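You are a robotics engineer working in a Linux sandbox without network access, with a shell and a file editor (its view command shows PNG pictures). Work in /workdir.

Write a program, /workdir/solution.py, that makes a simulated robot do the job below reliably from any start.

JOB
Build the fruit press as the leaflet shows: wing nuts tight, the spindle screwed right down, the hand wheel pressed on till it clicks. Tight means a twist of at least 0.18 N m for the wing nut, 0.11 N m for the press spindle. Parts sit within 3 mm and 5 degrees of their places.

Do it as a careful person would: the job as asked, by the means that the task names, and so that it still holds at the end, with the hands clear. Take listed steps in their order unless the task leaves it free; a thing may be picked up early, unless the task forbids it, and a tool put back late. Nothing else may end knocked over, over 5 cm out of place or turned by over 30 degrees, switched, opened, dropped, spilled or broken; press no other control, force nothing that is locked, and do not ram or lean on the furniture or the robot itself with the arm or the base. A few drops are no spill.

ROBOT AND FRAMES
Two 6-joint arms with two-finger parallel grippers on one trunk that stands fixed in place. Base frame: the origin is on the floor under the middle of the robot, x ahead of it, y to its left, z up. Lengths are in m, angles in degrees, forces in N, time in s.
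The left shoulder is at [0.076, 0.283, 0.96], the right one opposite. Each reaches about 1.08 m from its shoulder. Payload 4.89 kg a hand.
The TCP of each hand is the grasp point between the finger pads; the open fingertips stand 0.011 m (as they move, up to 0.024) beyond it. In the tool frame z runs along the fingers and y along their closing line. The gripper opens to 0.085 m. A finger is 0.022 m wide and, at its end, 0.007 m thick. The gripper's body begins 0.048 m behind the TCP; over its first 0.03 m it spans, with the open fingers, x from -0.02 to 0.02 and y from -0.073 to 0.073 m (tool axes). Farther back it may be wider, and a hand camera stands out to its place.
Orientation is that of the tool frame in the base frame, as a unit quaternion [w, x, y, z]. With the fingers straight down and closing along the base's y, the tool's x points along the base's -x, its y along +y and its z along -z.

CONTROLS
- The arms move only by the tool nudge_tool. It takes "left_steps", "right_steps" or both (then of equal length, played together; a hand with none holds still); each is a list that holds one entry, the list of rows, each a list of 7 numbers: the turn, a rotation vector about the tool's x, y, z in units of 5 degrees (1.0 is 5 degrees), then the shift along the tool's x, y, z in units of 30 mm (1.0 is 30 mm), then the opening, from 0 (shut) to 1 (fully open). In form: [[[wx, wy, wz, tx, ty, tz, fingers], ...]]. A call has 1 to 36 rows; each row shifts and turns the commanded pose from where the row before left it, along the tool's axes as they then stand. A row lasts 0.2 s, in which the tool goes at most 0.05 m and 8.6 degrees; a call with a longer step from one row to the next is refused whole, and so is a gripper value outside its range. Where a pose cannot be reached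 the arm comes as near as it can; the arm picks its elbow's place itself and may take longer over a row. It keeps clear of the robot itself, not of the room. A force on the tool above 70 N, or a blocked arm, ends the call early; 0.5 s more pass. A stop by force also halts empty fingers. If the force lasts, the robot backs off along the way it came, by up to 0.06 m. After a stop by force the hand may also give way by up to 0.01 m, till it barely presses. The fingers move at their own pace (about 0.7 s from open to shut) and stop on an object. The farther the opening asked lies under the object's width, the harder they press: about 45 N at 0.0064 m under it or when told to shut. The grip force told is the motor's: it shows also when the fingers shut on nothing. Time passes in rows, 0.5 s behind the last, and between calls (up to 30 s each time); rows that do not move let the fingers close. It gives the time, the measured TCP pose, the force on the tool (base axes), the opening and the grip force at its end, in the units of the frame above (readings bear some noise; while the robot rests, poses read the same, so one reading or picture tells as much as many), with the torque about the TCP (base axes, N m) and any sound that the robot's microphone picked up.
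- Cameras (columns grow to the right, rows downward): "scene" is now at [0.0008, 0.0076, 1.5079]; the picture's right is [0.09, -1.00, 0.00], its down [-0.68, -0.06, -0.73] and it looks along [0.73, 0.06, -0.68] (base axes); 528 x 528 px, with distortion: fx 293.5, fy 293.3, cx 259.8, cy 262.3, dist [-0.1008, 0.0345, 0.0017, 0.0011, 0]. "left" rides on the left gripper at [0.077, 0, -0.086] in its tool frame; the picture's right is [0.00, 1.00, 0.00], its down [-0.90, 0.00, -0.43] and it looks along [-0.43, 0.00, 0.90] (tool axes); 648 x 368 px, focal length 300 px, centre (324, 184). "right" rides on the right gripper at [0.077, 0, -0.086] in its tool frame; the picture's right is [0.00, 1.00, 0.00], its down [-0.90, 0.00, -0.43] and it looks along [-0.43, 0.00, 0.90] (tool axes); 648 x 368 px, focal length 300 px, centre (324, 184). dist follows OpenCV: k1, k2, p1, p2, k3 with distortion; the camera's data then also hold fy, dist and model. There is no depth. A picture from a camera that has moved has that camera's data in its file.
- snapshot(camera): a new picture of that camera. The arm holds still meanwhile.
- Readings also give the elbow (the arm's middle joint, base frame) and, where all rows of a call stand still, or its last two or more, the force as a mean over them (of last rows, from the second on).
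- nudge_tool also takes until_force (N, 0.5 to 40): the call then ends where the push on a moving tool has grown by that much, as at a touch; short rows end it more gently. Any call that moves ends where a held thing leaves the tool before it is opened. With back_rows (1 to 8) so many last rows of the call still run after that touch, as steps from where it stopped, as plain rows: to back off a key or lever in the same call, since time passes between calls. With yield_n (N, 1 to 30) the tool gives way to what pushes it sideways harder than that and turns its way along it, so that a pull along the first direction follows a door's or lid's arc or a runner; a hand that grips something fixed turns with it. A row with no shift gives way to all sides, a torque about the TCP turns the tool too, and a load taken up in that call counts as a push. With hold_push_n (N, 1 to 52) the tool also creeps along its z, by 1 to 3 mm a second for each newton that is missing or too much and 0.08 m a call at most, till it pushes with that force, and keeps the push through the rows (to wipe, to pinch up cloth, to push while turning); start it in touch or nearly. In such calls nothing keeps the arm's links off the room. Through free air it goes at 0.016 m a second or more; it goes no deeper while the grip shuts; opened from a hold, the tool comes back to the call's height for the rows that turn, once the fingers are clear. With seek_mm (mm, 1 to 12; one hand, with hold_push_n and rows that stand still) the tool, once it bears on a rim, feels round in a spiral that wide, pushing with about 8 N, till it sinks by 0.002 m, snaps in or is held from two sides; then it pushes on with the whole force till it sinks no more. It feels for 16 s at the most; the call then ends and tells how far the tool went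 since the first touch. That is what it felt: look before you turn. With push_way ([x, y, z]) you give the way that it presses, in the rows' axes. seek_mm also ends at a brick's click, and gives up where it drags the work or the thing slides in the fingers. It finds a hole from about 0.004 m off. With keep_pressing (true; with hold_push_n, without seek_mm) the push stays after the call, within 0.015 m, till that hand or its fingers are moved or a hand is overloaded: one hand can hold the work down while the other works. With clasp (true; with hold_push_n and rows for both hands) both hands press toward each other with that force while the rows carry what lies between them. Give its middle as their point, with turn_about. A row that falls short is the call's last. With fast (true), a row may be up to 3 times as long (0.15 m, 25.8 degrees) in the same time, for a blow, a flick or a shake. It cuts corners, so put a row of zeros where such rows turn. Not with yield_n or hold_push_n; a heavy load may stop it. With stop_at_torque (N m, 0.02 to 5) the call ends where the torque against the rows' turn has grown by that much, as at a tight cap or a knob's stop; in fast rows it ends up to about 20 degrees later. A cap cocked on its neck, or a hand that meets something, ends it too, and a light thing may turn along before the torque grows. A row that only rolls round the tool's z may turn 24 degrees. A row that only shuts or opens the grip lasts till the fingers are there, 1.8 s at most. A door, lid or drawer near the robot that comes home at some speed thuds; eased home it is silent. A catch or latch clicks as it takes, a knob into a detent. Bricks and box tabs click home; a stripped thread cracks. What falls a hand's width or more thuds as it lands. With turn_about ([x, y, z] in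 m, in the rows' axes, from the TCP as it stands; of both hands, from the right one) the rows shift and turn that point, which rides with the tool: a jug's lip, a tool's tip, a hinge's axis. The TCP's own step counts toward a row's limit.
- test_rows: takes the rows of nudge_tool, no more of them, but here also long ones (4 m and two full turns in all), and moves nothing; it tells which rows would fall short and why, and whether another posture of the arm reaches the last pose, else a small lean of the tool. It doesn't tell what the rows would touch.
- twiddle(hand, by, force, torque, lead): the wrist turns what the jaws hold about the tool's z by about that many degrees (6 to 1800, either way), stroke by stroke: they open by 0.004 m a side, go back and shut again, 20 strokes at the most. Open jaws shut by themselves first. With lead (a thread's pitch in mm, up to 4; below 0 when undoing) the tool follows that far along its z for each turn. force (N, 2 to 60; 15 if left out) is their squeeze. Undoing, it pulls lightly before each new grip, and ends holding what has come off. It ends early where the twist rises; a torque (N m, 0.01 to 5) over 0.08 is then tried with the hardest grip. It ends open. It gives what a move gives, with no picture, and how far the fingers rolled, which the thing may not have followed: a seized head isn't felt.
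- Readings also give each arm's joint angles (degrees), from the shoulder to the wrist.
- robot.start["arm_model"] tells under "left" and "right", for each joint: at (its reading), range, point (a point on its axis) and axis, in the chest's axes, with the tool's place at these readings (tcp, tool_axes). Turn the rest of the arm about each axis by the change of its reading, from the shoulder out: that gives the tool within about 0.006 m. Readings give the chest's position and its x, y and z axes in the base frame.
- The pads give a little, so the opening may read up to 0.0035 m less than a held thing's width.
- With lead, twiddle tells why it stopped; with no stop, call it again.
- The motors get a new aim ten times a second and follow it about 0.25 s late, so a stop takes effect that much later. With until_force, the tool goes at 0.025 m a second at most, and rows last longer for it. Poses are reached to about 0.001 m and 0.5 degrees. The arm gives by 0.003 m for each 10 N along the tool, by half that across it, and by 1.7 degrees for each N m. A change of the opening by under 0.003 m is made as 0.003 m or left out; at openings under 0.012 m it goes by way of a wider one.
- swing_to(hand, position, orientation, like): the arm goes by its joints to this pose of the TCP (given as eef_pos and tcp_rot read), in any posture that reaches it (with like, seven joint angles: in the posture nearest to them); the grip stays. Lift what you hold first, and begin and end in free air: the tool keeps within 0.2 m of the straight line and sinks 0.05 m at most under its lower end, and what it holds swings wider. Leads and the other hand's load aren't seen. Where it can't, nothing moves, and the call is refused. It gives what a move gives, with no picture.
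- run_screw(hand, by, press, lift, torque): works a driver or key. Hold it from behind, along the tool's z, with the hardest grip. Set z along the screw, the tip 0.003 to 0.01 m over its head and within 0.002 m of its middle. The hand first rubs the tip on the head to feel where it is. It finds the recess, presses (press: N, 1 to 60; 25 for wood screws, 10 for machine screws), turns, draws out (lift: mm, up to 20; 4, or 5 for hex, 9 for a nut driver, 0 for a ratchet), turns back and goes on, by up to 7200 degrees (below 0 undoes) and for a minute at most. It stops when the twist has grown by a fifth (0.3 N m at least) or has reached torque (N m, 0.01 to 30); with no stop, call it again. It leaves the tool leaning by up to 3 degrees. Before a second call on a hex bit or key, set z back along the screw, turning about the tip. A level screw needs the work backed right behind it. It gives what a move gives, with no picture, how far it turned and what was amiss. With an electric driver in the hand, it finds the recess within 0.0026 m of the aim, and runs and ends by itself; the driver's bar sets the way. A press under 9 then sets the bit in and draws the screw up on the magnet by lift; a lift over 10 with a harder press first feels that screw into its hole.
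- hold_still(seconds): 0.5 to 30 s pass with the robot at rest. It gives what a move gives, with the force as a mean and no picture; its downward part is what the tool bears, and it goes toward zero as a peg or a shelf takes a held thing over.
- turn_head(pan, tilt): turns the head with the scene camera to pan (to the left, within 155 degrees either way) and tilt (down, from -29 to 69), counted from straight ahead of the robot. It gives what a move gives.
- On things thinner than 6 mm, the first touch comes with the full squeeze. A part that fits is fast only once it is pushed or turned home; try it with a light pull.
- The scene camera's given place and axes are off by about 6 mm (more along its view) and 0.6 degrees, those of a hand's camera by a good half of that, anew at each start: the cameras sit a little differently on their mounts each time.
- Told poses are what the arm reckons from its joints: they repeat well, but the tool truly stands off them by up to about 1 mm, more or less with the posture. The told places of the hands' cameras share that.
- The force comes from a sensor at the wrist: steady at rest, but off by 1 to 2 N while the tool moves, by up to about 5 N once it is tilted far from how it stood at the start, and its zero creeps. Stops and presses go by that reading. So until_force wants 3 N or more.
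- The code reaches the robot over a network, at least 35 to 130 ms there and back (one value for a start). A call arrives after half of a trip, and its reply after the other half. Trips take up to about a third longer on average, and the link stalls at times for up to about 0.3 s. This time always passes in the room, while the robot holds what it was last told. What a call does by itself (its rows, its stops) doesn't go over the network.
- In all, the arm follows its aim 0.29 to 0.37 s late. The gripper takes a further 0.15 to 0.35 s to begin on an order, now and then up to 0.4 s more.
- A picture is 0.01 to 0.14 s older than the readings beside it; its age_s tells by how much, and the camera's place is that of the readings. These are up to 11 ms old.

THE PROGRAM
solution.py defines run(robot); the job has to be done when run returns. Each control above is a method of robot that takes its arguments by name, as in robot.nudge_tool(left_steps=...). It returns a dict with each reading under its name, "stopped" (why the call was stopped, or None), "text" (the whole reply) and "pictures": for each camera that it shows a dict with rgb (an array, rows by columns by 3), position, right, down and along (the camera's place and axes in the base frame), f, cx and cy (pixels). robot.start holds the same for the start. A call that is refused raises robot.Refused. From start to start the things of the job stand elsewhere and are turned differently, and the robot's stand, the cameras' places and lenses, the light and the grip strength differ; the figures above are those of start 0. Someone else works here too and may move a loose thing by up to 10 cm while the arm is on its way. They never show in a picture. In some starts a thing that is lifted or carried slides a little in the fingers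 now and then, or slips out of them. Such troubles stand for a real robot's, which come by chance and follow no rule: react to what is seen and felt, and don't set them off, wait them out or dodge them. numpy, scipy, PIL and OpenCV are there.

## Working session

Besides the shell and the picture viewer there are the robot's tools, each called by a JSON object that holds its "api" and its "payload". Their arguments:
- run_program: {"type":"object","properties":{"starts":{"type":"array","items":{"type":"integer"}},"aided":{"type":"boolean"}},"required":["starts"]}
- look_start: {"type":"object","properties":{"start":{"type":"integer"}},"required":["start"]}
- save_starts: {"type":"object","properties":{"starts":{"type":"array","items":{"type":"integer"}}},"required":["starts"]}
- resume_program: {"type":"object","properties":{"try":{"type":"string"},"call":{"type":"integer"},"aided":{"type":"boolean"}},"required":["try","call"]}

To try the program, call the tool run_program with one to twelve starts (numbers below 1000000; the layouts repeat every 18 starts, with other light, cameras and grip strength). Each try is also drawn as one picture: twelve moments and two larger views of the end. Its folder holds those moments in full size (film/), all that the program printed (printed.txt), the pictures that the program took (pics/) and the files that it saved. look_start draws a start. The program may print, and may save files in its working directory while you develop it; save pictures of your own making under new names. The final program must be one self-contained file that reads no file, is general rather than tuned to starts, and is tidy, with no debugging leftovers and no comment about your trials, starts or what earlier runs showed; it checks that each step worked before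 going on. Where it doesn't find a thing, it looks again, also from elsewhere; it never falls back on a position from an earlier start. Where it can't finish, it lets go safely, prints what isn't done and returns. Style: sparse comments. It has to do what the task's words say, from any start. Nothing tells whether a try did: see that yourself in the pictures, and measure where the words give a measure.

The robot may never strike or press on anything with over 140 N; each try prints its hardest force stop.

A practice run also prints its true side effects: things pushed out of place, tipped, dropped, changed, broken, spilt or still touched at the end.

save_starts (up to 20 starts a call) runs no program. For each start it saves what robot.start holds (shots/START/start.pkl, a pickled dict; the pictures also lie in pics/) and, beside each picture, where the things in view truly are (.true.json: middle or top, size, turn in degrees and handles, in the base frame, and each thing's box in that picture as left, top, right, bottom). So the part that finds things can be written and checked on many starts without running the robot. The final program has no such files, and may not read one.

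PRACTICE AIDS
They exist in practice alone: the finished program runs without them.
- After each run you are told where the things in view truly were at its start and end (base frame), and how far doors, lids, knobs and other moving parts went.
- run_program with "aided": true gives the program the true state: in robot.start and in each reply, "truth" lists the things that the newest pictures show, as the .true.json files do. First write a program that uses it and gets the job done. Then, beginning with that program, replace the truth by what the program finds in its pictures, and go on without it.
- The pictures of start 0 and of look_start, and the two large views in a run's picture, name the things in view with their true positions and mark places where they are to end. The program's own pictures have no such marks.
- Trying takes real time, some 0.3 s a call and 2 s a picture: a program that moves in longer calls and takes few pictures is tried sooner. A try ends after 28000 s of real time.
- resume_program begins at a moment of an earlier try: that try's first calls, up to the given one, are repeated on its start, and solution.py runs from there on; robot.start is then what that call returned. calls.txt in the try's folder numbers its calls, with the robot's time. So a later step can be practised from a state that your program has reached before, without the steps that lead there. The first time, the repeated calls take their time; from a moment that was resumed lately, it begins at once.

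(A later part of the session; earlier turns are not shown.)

View /workdir/tmp/m0.png

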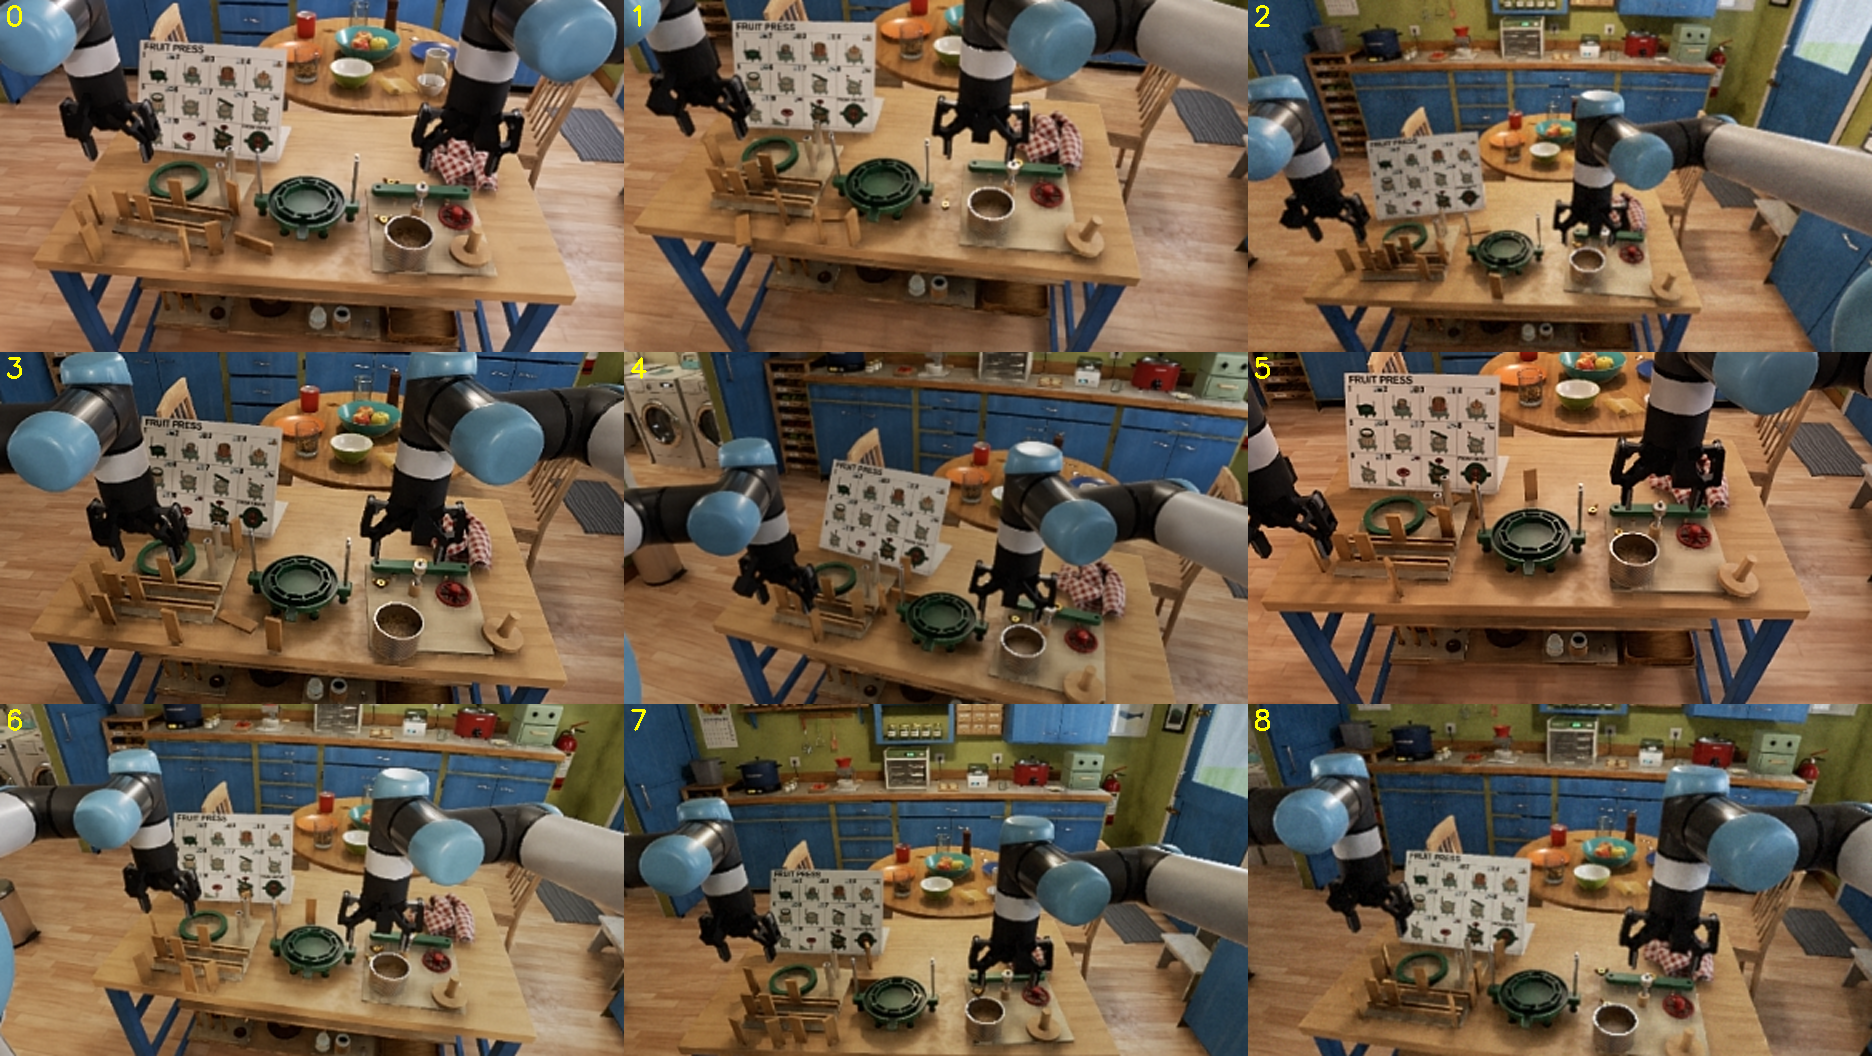

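View /workdir/tmp/m1.png

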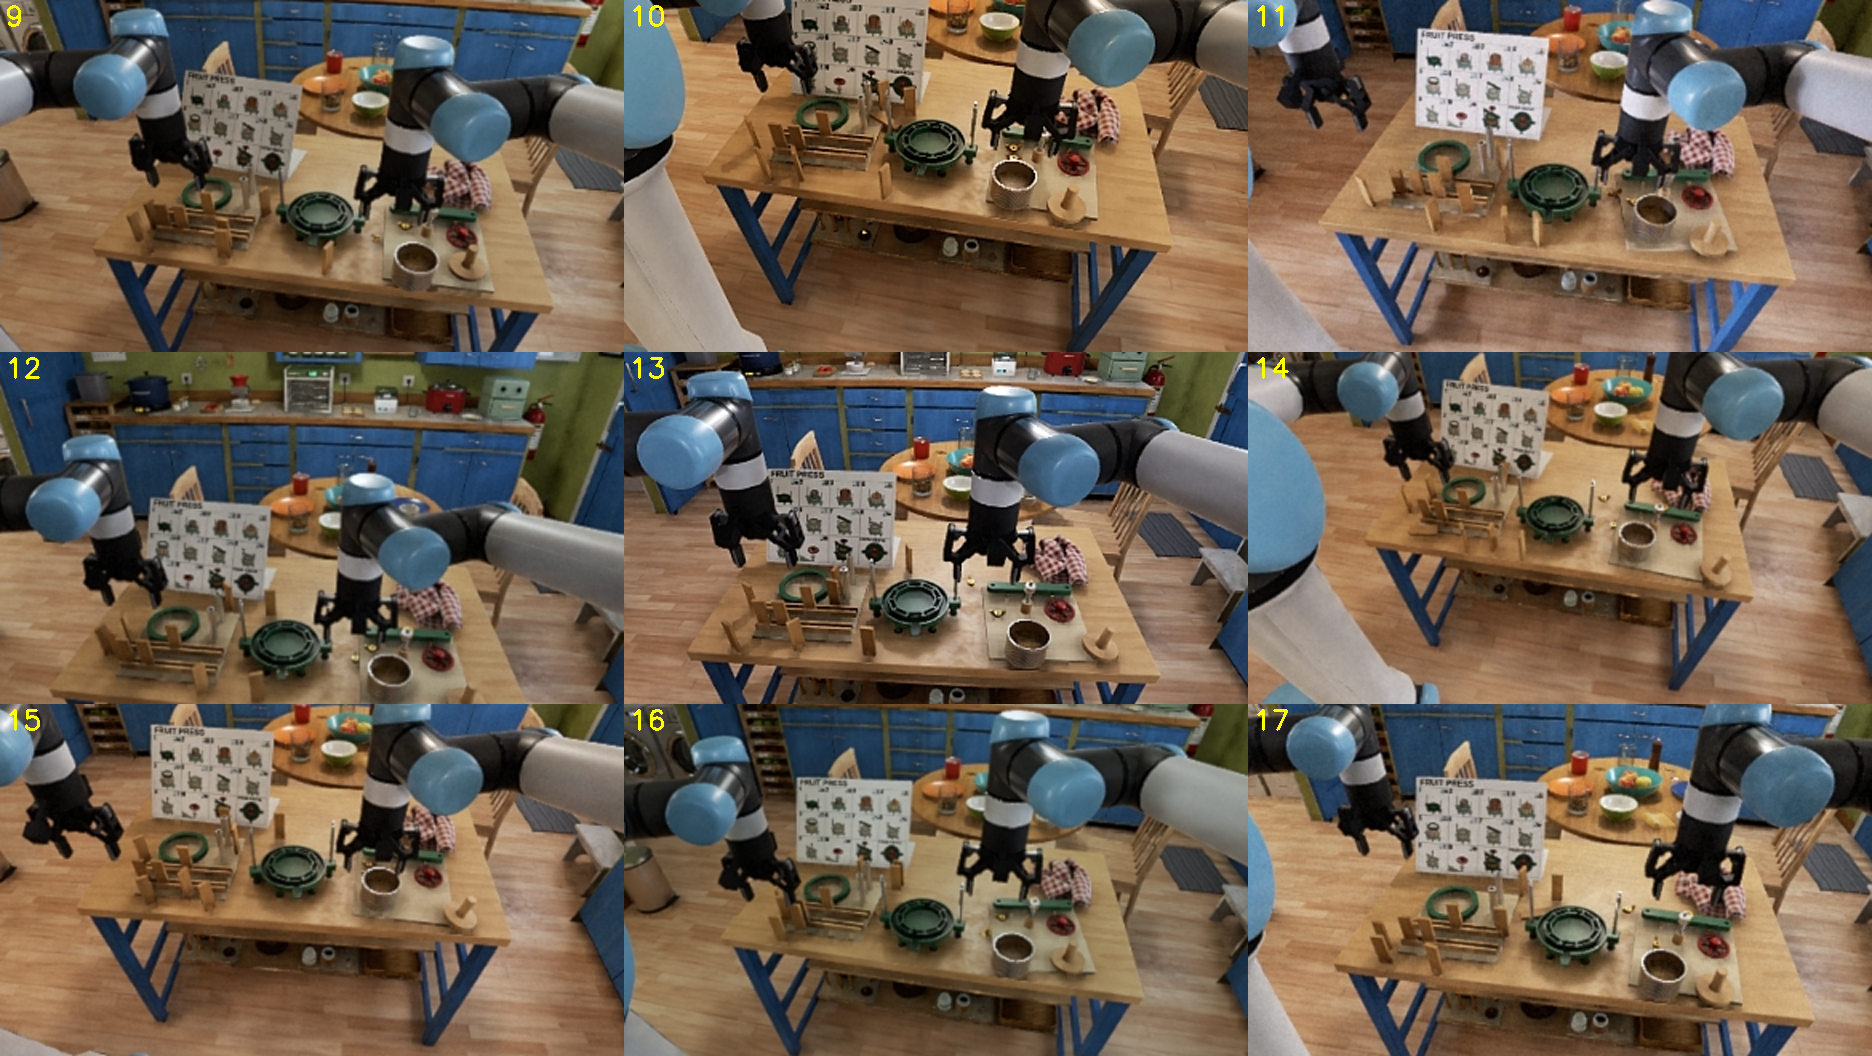

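```bash
cd /workdir; mkdir -p dev; cat > dev/lib0.py <<'E'
import numpy as np, cv2, pickle, time
from scipy.spatial.transform import Rotation as Rot
np.set_printoptions(precision=4, suppress=True, linewidth=160)
DOWN = np.diag([-1.0, 1.0, -1.0])
CAM_P = np.array([0.077, 0, -0.086])
def rz(a): return Rot.from_euler('z', a, degrees=True).as_matrix()
def ry(a): return Rot.from_euler('y', a, degrees=True).as_matrix()
def rx(a): return Rot.from_euler('x', a, degrees=True).as_matrix()
def q2m(q): return Rot.from_quat([q[1], q[2], q[3], q[0]]).as_matrix()
class Arm:
    def __init__(s, robot, side):
        s.r=robot; s.side=side; s.read(robot.start); s.g=min(1,s.width/0.085)
    def read(s, o):
        s.o=o; s.p=np.array(o[s.side+'_eef_pos']); s.R=q2m(o[s.side+'_tcp_rot']); s.width=o[s.side+'_width']
        s.F=np.array(o[s.side+'_contact_force']); s.T=np.array(o[s.side+'_wrist_torque']); s.q=o[s.side+'_joint angles']
    def rows(s,p,R,g=None,step=0.04,turn=8,n=None):
        if g is None: g=s.g
        w=Rot.from_matrix(s.R.T@R).as_rotvec()
        if n is None: n=max(1,int(np.ceil(max(np.linalg.norm(p-s.p)/step,np.degrees(np.linalg.norm(w))/turn))))
        out=[];Rc=s.R.copy()
        for i in range(n):
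            out.append([*(np.degrees(w/n)/5),*(Rc.T@(p-s.p)/n/0.03),g]); Rc=Rc@Rot.from_rotvec(w/n).as_matrix()
        return [[float(v) for v in r] for r in out]
    def run(s,rows,**k):
        for i in range(0,len(rows),36):
            o=s.r.nudge_tool(**{s.side+'_steps':[rows[i:i+36]]},**k); s.read(o)
            if o['stopped']: print('STOP',o['stopped']); break
        s.g=rows[-1][6]
        return o
    def go(s,p,R=None,g=None,step=0.04,turn=8,n=None,**k):
        p=np.array(p,float); R=s.R if R is None else R
        o=s.run(s.rows(p,R,g,step,turn,n),**k)
        print(s.side,'go',p,'err mm',(s.p-p)*1000,'rot',np.degrees(Rot.from_matrix(R.T@s.R).magnitude()).round(2),'q',s.q,'F',s.F,'w',s.width,'t',o['time'])
        return o
    def snap(s):
        return s.r.snapshot(camera=s.side)
E
cat dev/lib0.py > solution.py; cat >> solution.py <<'E'
def run(robot):
    L=Arm(robot,'left'); Rr=Arm(robot,'right')
    for t in robot.start['truth']: print(t)
    t0=time.time()
    o=L.go([0.75,0.40,1.10],ry(-40)@DOWN)
    print(o['text']); print(o.keys(), o['pictures'].keys(), time.time()-t0)
    o=L.snap(); print(o['text']); print(o.keys(), time.time()-t0)
    L.go([0.90,0.42,1.0],ry(-45)@DOWN); L.snap()
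    L.go([0.98,0.36,0.99],ry(-45)@DOWN); L.snap()
    L.go([0.98,0.48,0.99],ry(-45)@DOWN); L.snap()
    L.go([0.80,0.40,1.0],DOWN); L.snap()
    L.go([0.80,0.40,0.95],ry(25)@DOWN); L.snap()
    L.go([0.70,0.45,1.1],DOWN)
    Rr.go([0.78,0.06,1.0],DOWN); Rr.snap()
    Rr.go([0.78,0.06,0.88],DOWN); Rr.snap()
    Rr.go([0.78,0.06,1.0],DOWN);
    Rr.go([0.80,-0.2,0.95],DOWN); Rr.snap()
    Rr.go([0.87,-0.17,0.90],DOWN); o=Rr.snap()
    for t in o['truth']: print(t)
    Rr.go([0.92,-0.17,0.92],ry(25)@DOWN); o=Rr.snap()
    for t in o['truth']: print(t)
    print(time.time()-t0)
E
```

```text
(no output)
```

{"api": "run_program", "payload": {"starts": [0], "aided": true}}

```text
start 0: the program ran to its end; ended at 25 s after 24 calls; force stops 0; side effects: none; picture: runs/002_start0/film.png
truly, at the start (base frame, m): press base middle [0.836, 0.062, 0.834], turned -91.0 degrees; oak stave middle [0.781, 0.48, 0.797], turned -97.0 degrees; oak stave middle [0.774, 0.427, 0.797], turned -97.0 degrees; oak stave middle [0.791, 0.556, 0.787], turned -167.0 degrees; oak stave middle [0.729, 0.17, 0.756], turned -110.0 degrees; oak stave middle [0.706, 0.251, 0.787], turned -67.0 degrees; oak stave middle [0.67, 0.515, 0.787], turned 159.0 degrees; oak stave middle [0.729, 0.562, 0.787], turned 48.0 degrees; oak stave middle [0.832, 0.366, 0.797], turned -97.0 degrees; oak stave middle [0.677, 0.308, 0.787], turned 12.0 degrees; oak stave middle [0.833, 0.231, 0.797], turned -121.0 degrees; pulp strainer middle [0.73, -0.165, 0.785], turned 54.0 degrees; top hoop middle [0.935, 0.398, 0.76], turned -97.0 degrees; pressing plate middle [0.747, -0.31, 0.787], turned -175.0 degrees; crossbar middle [0.932, -0.219, 0.776], turned -88.0 degrees; spacer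 tube middle [0.884, 0.269, 0.802], turned -97.0 degrees
truly, at the end (base frame, m): press base middle [0.836, 0.062, 0.834], turned -91.0 degrees; oak stave middle [0.781, 0.48, 0.797], turned -97.0 degrees; oak stave middle [0.774, 0.427, 0.797], turned -97.0 degrees; oak stave middle [0.791, 0.556, 0.787], turned -167.0 degrees; oak stave middle [0.729, 0.17, 0.756], turned -110.0 degrees; oak stave middle [0.706, 0.251, 0.787], turned -67.0 degrees; oak stave middle [0.67, 0.515, 0.787], turned 159.0 degrees; oak stave middle [0.729, 0.562, 0.787], turned 48.0 degrees; oak stave middle [0.832, 0.366, 0.797], turned -97.0 degrees; oak stave middle [0.677, 0.308, 0.787], turned 12.0 degrees; oak stave middle [0.833, 0.231, 0.797], turned -121.0 degrees; pulp strainer middle [0.73, -0.165, 0.785], turned 54.0 degrees; top hoop middle [0.935, 0.398, 0.76], turned -97.0 degrees; pressing plate middle [0.747, -0.31, 0.787], turned -175.0 degrees; crossbar middle [0.932, -0.219, 0.776], turned -88.0 degrees; spacer tube middle [0.884, 0.269, 0.802], turned -97.0 degrees
 [0.884, 0.269, 0.802], 'size': [0.02, 0.02, 0.105], 'yaw': -97.0, 'tilt': 0, 'foot_top_z': [0.75, 0.855]}
right go [ 0.92 -0.17  0.92] err mm [-33.7  -0.1 -12.7] rot 16.05 q [7.6, 74.2, 0.0, 3.0, 68.2, 89.1, 7.5] F [ 0.  -0.8  0.3] w 0.0853 t 25.0
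{'name': 'press base', 'centre': [0.836, 0.062, 0.834], 'size': [0.248, 0.211, 0.187], 'yaw': -91.0, 'tilt': 0, 'foot_top_z': [0.74, 0.927]}
{'name': 'oak stave', 'centre': [0.781, 0.48, 0.797], 'size': [0.033, 0.01, 0.095], 'yaw': -97.0, 'tilt': 0, 'foot_top_z': [0.75, 0.845]}
{'name': 'oak stave', 'centre': [0.774, 0.427, 0.797], 'size': [0.033, 0.01, 0.095], 'yaw': -97.0, 'tilt': 0, 'foot_top_z': [0.75, 0.845]}
{'name': 'oak stave', 'centre': [0.791, 0.556, 0.787], 'size': [0.033, 0.01, 0.095], 'yaw': -167.0, 'tilt': 0, 'foot_top_z': [0.74, 0.835]}
{'name': 'oak stave', 'centre': [0.729, 0.17, 0.756], 'size': [0.033, 0.01, 0.095], 'yaw': -110.0, 'tilt': 90, 'foot_top_z': [0.74, 0.773]}
{'name': 'oak stave', 'centre': [0.706, 0.251, 0.787], 'size': [0.033, 0.01, 0.095], 'yaw': -67.0, 'tilt': 0, 'foot_top_z': [0.74, 0.835]}
{'name': 'oak stave', 'centre': [0.67, 0.515, 0.787], 'size': [0.033, 0.01, 0.095], 'yaw': 159.0, 'tilt': 0, 'foot_top_z': [0.74, 0.835]}
{'name': 'oak stave', 'centre': [0.729, 0.562, 0.787], 'size': [0.033, 0.01, 0.095], 'yaw': 48.0, 'tilt': 0, 'foot_top_z': [0.74, 0.835]}
{'name': 'oak stave', 'centre': [0.832, 0.366, 0.797], 'size': [0.033, 0.01, 0.095], 'yaw': -97.0, 'tilt': 0, 'foot_top_z': [0.75, 0.845]}
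{'name': 'oak stave', 'centre': [0.677, 0.308, 0.787], 'size': [0.033, 0.01, 0.095], 'yaw': 12.0, 'tilt': 0, 'foot_top_z': [0.74, 0.835]}
{'name': 'oak stave', 'centre': [0.833, 0.231, 0.797], 'size': [0.033, 0.01, 0.095], 'yaw': -121.0, 'tilt': 0, 'foot_top_z': [0.75, 0.845]}
{'name': 'pulp strainer', 'centre': [0.73, -0.165, 0.785], 'size': [0.102, 0.102, 0.07], 'yaw': 54.0, 'tilt': 0, 'foot_top_z': [0.75, 0.82]}
{'name': 'top hoop', 'centre': [0.935, 0.398, 0.76], 'size': [0.152, 0.152, 0.02], 'yaw': -97.0, 'tilt': 0, 'foot_top_z': [0.75, 0.77]}
{'name': 'pressing plate', 'centre': [0.747, -0.31, 0.787], 'size': [0.092, 0.092, 0.074], 'yaw': -175.0, 'tilt': 0, 'foot_top_z': [0.75, 0.824]}
{'name': 'crossbar', 'centre': [0.932, -0.219, 0.776], 'size': [0.248, 0.032, 0.028], 'yaw': -88.0, 'tilt': 0, 'foot_top_z': [0.762, 0.79]}
{'name': 'spacer tube', 'centre': [0.884, 0.269, 0.802], 'size': [0.02, 0.02, 0.105], 'yaw': -97.0, 'tilt': 0, 'foot_top_z': [0.75, 0.855]}
26.02114701271057
```

```bash
cd /workdir; ls -R runs/002_start0; grep -v "^{" runs/002_start0/printed.txt; cat runs/002_start0/calls.txt | cut -c1-200
```

```text
runs/002_start0:
calls.txt
film
film.png
pics
printed.txt
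solution.py

runs/002_start0/film:
00_0s.png
01_0s.png
02_6s.png
03_6s.png
04_12s.png
05_12s.png
06_18s.png
07_18s.png
08_24s.png
09_24s.png
10_25s.png
11_25s.png

runs/002_start0/pics:
000_left.json
000_left.png
000_right.json
000_right.png
000_scene.json
000_scene.png
002_left.json
002_left.png
004_left.json
004_left.png
007_left.json
007_left.png
009_left.json
009_left.png
011_left.json
011_left.png
014_left.json
014_left.png
017_right.json
017_right.png
020_right.json
020_right.png
023_right.json
023_right.png
026_right.json
026_right.png
028_right.json
028_right.png
left go [0.75 0.4  1.1 ] err mm [-0.6  0.3  0.3] rot 0.26 q [-12.4, 10.8, 0.0, 102.4, 152.3, 82.0, -9.6] F [-0.6  1.3  0.6] w 0.0853 t 1.7
time: 1.7
left_eef_pos: [0.7494, 0.4003, 1.1003]
left_tcp_rot: [0.34, 0.0, 0.94, -0.001]
left_contact_force: [-0.6, 1.3, 0.6]
left_wrist_torque: [-0.15, -0.03, -0.15]
left_width: 0.0853
left_gripper_force: 0.1
left_joint angles: [-12.4, 10.8, 0.0, 102.4, 152.3, 82.0, -9.6]
left_elbow: [0.1389, 0.43, 1.377]
right_eef_pos: [0.5774, -0.1776, 1.1008]
right_tcp_rot: [0.0, 0.0, 1.0, 0.0]
right_contact_force: [-0.2, -0.3, -0.2]
right_wrist_torque: [0.05, -0.03, 0.01]
right_width: 0.0853
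right_gripper_force: 0.0
right_joint angles: [11.5, 8.9, 0.0, 86.5, 95.4, 90.0, 11.5]
right_elbow: [0.1231, -0.3999, 1.38]
left joints allow a turn about the tool's z of: [160.0, -180.0]
chest position: [-0.0, 0.0001, 0.9601]
chest axes: [[1.0, 0.0, 0.0], [0.0, 1.0, 0.0], [0.0, 0.0, 1.0]]
head pan, tilt: [5.0, 43.0]
dict_keys(['stopped', 'text', 'time', 'left_eef_pos', 'left_tcp_rot', 'left_contact_force', 'left_wrist_torque', 'left_width', 'left_gripper_force', 'left_joint angles', 'left_elbow', 'right_eef_pos', 'right_tcp_rot', 'right_contact_force', 'right_wrist_torque', 'right_width', 'right_gripper_force', 'right_joint angles', 'right_elbow', "left joints allow a turn about the tool's z of", 'chest position', 'chest axes', 'head pan, tilt', 'truth', 'pictures']) dict_keys([]) 1.4417979717254639
taken
dict_keys(['stopped', 'text', 'taken', 'truth', 'pictures']) 2.184762716293335
left go [0.9  0.42 1.  ] err mm [ 1.1  0.5 -0.1] rot 0.31 q [-11.6, 35.9, 0.0, 85.4, 166.1, 81.9, -8.2] F [-0.9  1.   0.9] w 0.0853 t 3.6
left go [0.98 0.36 0.99] err mm [-0.7  0.5  0.4] rot 0.03 q [-5.7, 46.8, 0.0, 67.2, 158.9, 86.0, -4.0] F [-0.9  1.1  0.6] w 0.0853 t 6.0
left go [0.98 0.48 0.99] err mm [ 0.7 -0.8 -0.2] rot 0.03 q [-14.8, 46.8, 0.0, 67.2, 158.0, 79.7, -10.6] F [-0.5  1.2  0.4] w 0.0853 t 8.4
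left go [0.8 0.4 1. ] err mm [-0.2  0.1  0.9] rot 0.2 q [-8.9, 34.6, 0.0, 65.3, 100.0, 89.9, -9.0] F [ 0.1 -0.1 -0.2] w 0.0853 t 10.6
left go [0.8  0.4  0.95] err mm [0.1 0.2 0. ] rot 0.13 q [-7.8, 55.3, 0.0, 33.4, 63.9, 93.4, -7.1] F [-0.5 -1.2 -0.7] w 0.0853 t 12.3
left go [0.7  0.45 1.1 ] err mm [ 0.4  0.3 -0.6] rot 0.16 q [-14.7, 18.7, 0.0, 74.4, 93.0, 90.0, -14.8] F [-0.1  0.2 -0.6] w 0.0853 t 14.2
right go [0.78 0.06 1.  ] err mm [ 0.3  0.8 -0.4] rot 0.16 q [24.8, 60.7, 0.0, 18.4, 79.0, 90.0, 24.8] F [-1.   0.  -0.4] w 0.0853 t 16.9
right go [0.78 0.06 0.88] err mm [ 0.  -0.5  0.5] rot 0.11 q [24.7, 59.5, 0.0, 38.2, 97.6, 90.0, 24.7] F [-0.4 -0.6 -0.8] w 0.0853 t 18.4
right go [0.78 0.06 1.  ] err mm [-0.4 -0.2 -0.7] rot 0.36 q [24.8, 59.7, 0.0, 20.6, 80.6, 90.0, 24.8] F [-1.  -0.4 -0.3] w 0.0853 t 19.9
right go [ 0.8  -0.2   0.95] err mm [-0.3 -0.3  0.2] rot 0.41 q [6.5, 40.7, 0.0, 62.6, 103.6, 89.8, 6.5] F [-1.  -0.3 -0.9] w 0.0853 t 22.1
right go [ 0.87 -0.17  0.9 ] err mm [ 0.2  0.  -0.6] rot 0.57 q [8.2, 55.7, 0.0, 42.7, 98.0, 90.4, 8.2] F [-0.4 -0.4 -0.8] w 0.0853 t 23.6
right go [ 0.92 -0.17  0.92] err mm [-33.7  -0.1 -12.7] rot 16.05 q [7.6, 74.2, 0.0, 3.0, 68.2, 89.1, 7.5] F [ 0.  -0.8  0.3] w 0.0853 t 25.0
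26.02114701271057
1 1.7 s nudge_tool
2 1.9 s snapshot
3 3.6 s nudge_tool
4 3.8 s snapshot
5 6.0 s nudge_tool
6 6.1 s snapshot
7 8.4 s nudge_tool
8 8.6 s snapshot
9 10.6 s nudge_tool
10 10.7 s snapshot
11 12.3 s nudge_tool
12 12.4 s snapshot
13 14.2 s nudge_tool
14 16.9 s nudge_tool
15 16.9 s snapshot
16 18.4 s nudge_tool
17 18.5 s snapshot
18 19.9 s nudge_tool
19 22.1 s nudge_tool
20 22.2 s snapshot
21 23.6 s nudge_tool
22 23.7 s snapshot
23 25.0 s nudge_tool
24 25.1 s snapshot
```

View /workdir/runs/002_start0/film.png

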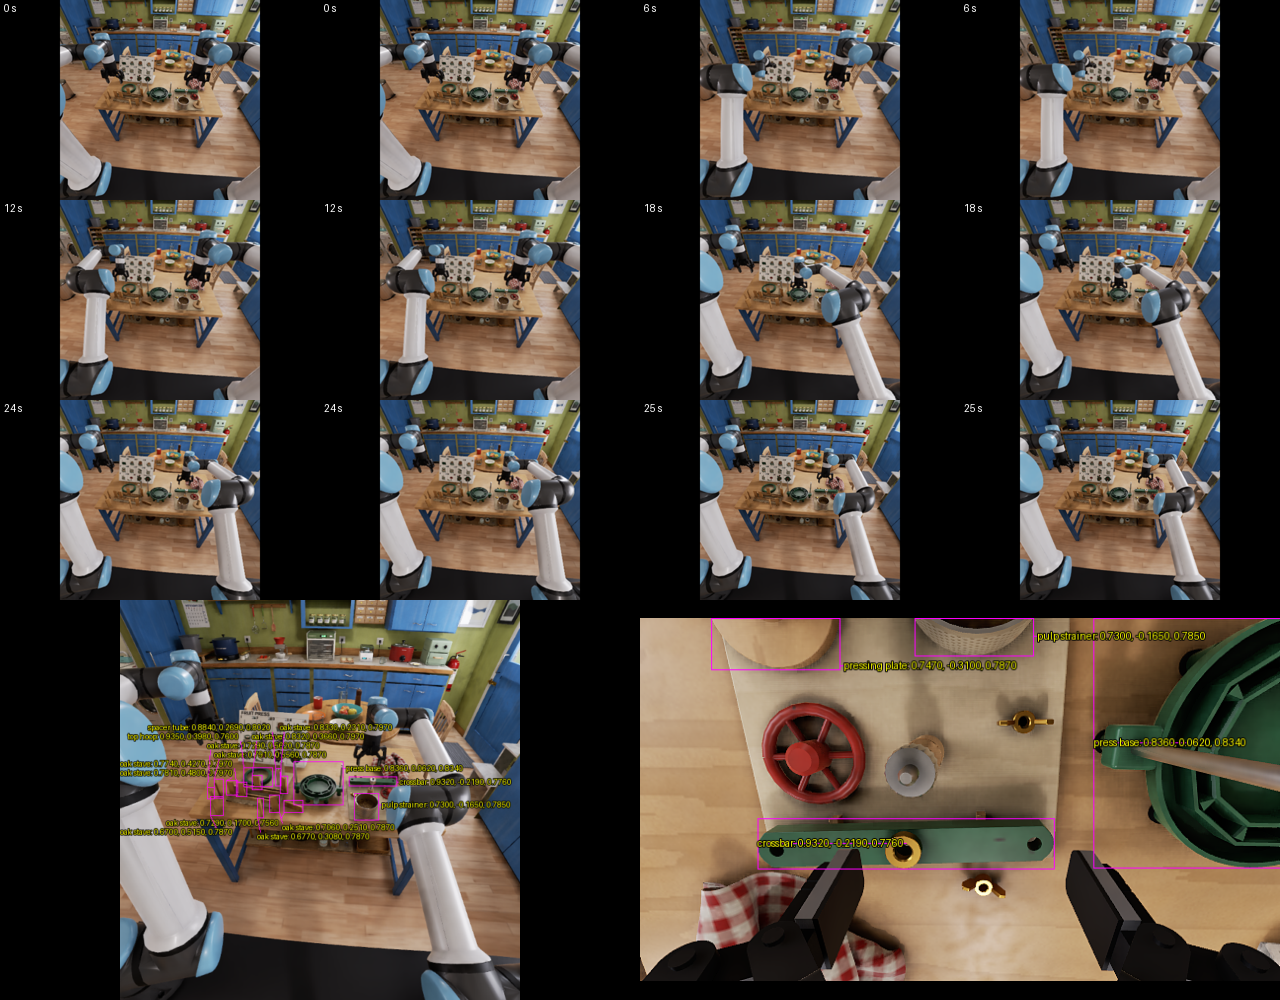

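```bash
cd /workdir; cat > tmp/v.py <<'E'
import sys,cv2,numpy as np
# v.py out scale cols files...
out,sc,cols=sys.argv[1],float(sys.argv[2]),int(sys.argv[3])
ims=[]
for f in sys.argv[4:]:
    im=cv2.imread(f)
    if ('left' in f or 'right' in f) and 'raw' not in out: im=im[::-1,::-1]
    im=cv2.resize(im,None,fx=sc,fy=sc,interpolation=cv2.INTER_CUBIC if sc>1 else cv2.INTER_AREA)
    cv2.putText(im,f.split('/')[-1][:-4],(3,14),0,0.5,(0,255,255),1)
    ims.append(im)
h=max(i.shape[0] for i in ims);w=max(i.shape[1] for i in ims)
ims=[cv2.copyMakeBorder(i,0,h-i.shape[0],0,w-i.shape[1],0) for i in ims]
while len(ims)%cols: ims.append(np.zeros_like(ims[0]))
cv2.imwrite(out,np.vstack([np.hstack(ims[i:i+cols]) for i in range(0,len(ims),cols)]))
E
P=runs/002_start0/pics; python3 tmp/v.py tmp/a.png 2.5 1 $P/004_left.png; python3 tmp/v.py tmp/b.png 2.5 1 $P/007_left.png;  python3 tmp/v.py tmp/c.png 2.5 1 $P/009_left.png
```

```text
(no output)
```

View /workdir/tmp/a.png

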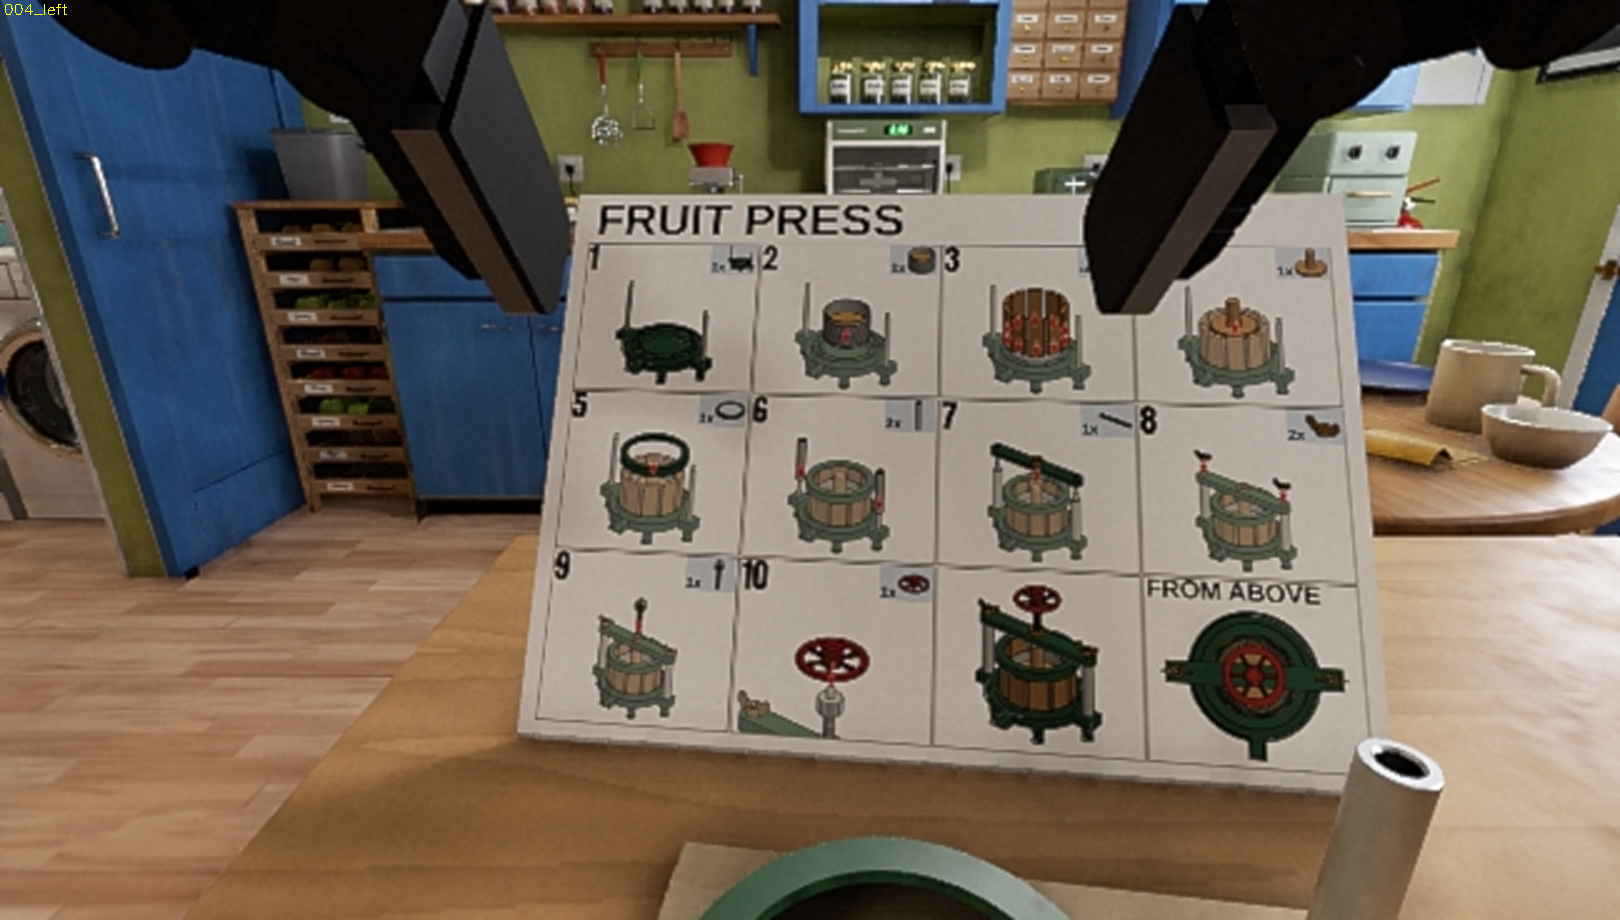

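View /workdir/tmp/b.png

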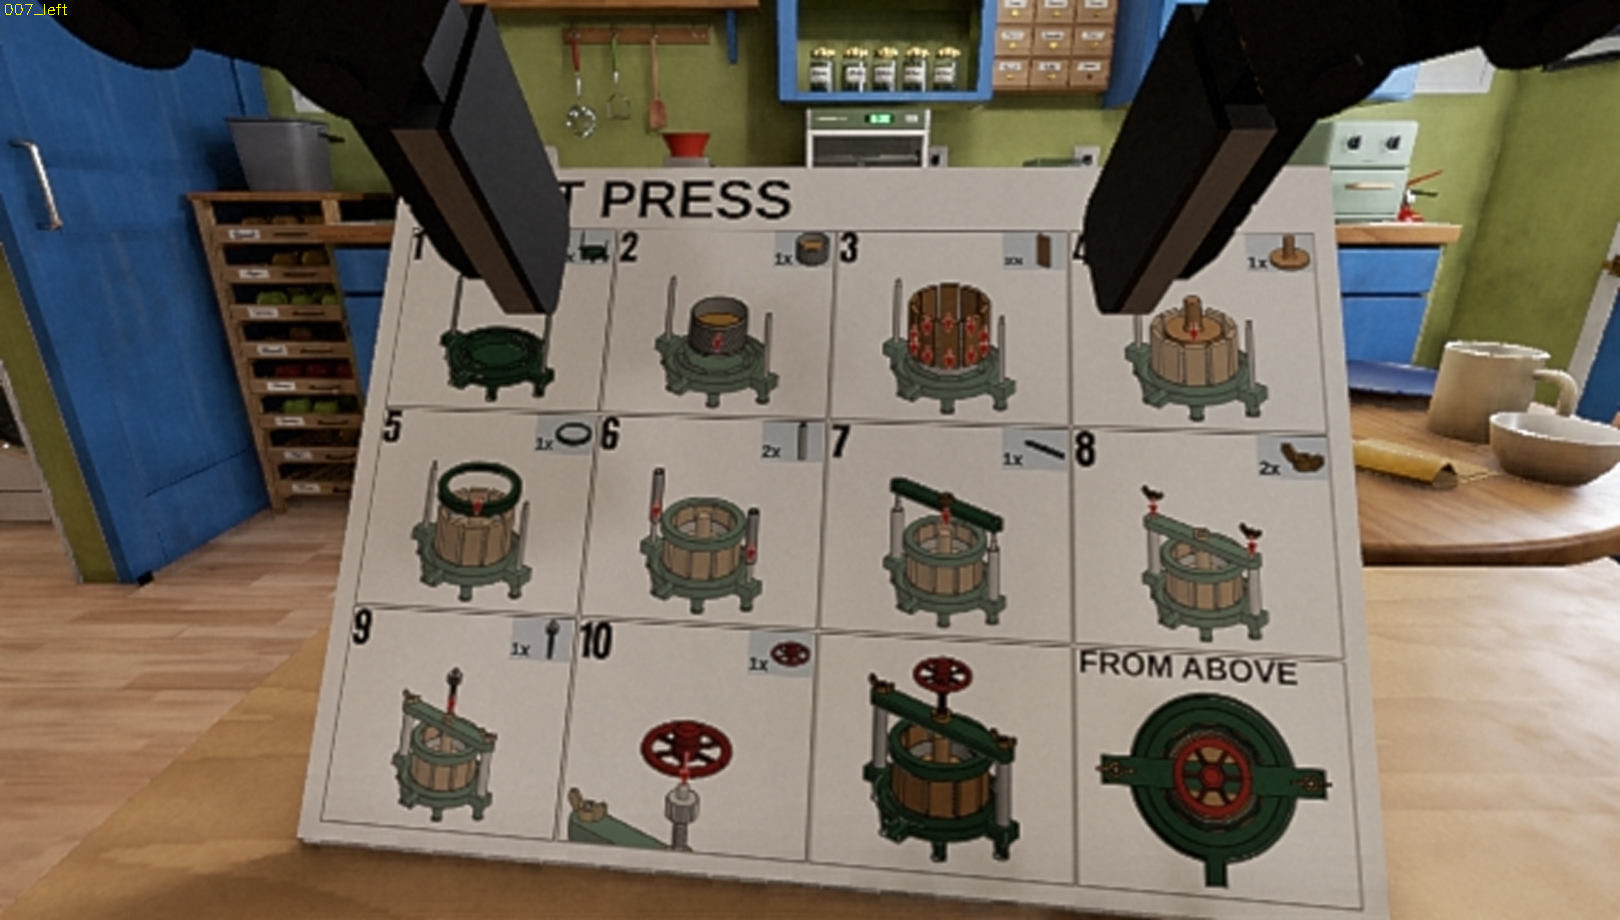

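```bash
cd /workdir; ls runs/002_start0/pics/*.png; P=runs/002_start0/pics; python3 tmp/v.py tmp/a.png 2.5 1 $P/011_left.png; python3 tmp/v.py tmp/b.png 2.5 1 $P/014_left.png;  python3 tmp/v.py tmp/c.png 2.5 1 $P/020_right.png; python3 tmp/v.py tmp/d.png 2.5 1 $P/026_right.png;python3 tmp/v.py tmp/e.png 2.5 1 $P/023_right.png
```

```text
runs/002_start0/pics/000_left.png
runs/002_start0/pics/000_right.png
runs/002_start0/pics/000_scene.png
runs/002_start0/pics/002_left.png
runs/002_start0/pics/004_left.png
runs/002_start0/pics/007_left.png
runs/002_start0/pics/009_left.png
runs/002_start0/pics/011_left.png
runs/002_start0/pics/014_left.png
runs/002_start0/pics/017_right.png
runs/002_start0/pics/020_right.png
runs/002_start0/pics/023_right.png
runs/002_start0/pics/026_right.png
runs/002_start0/pics/028_right.png
```

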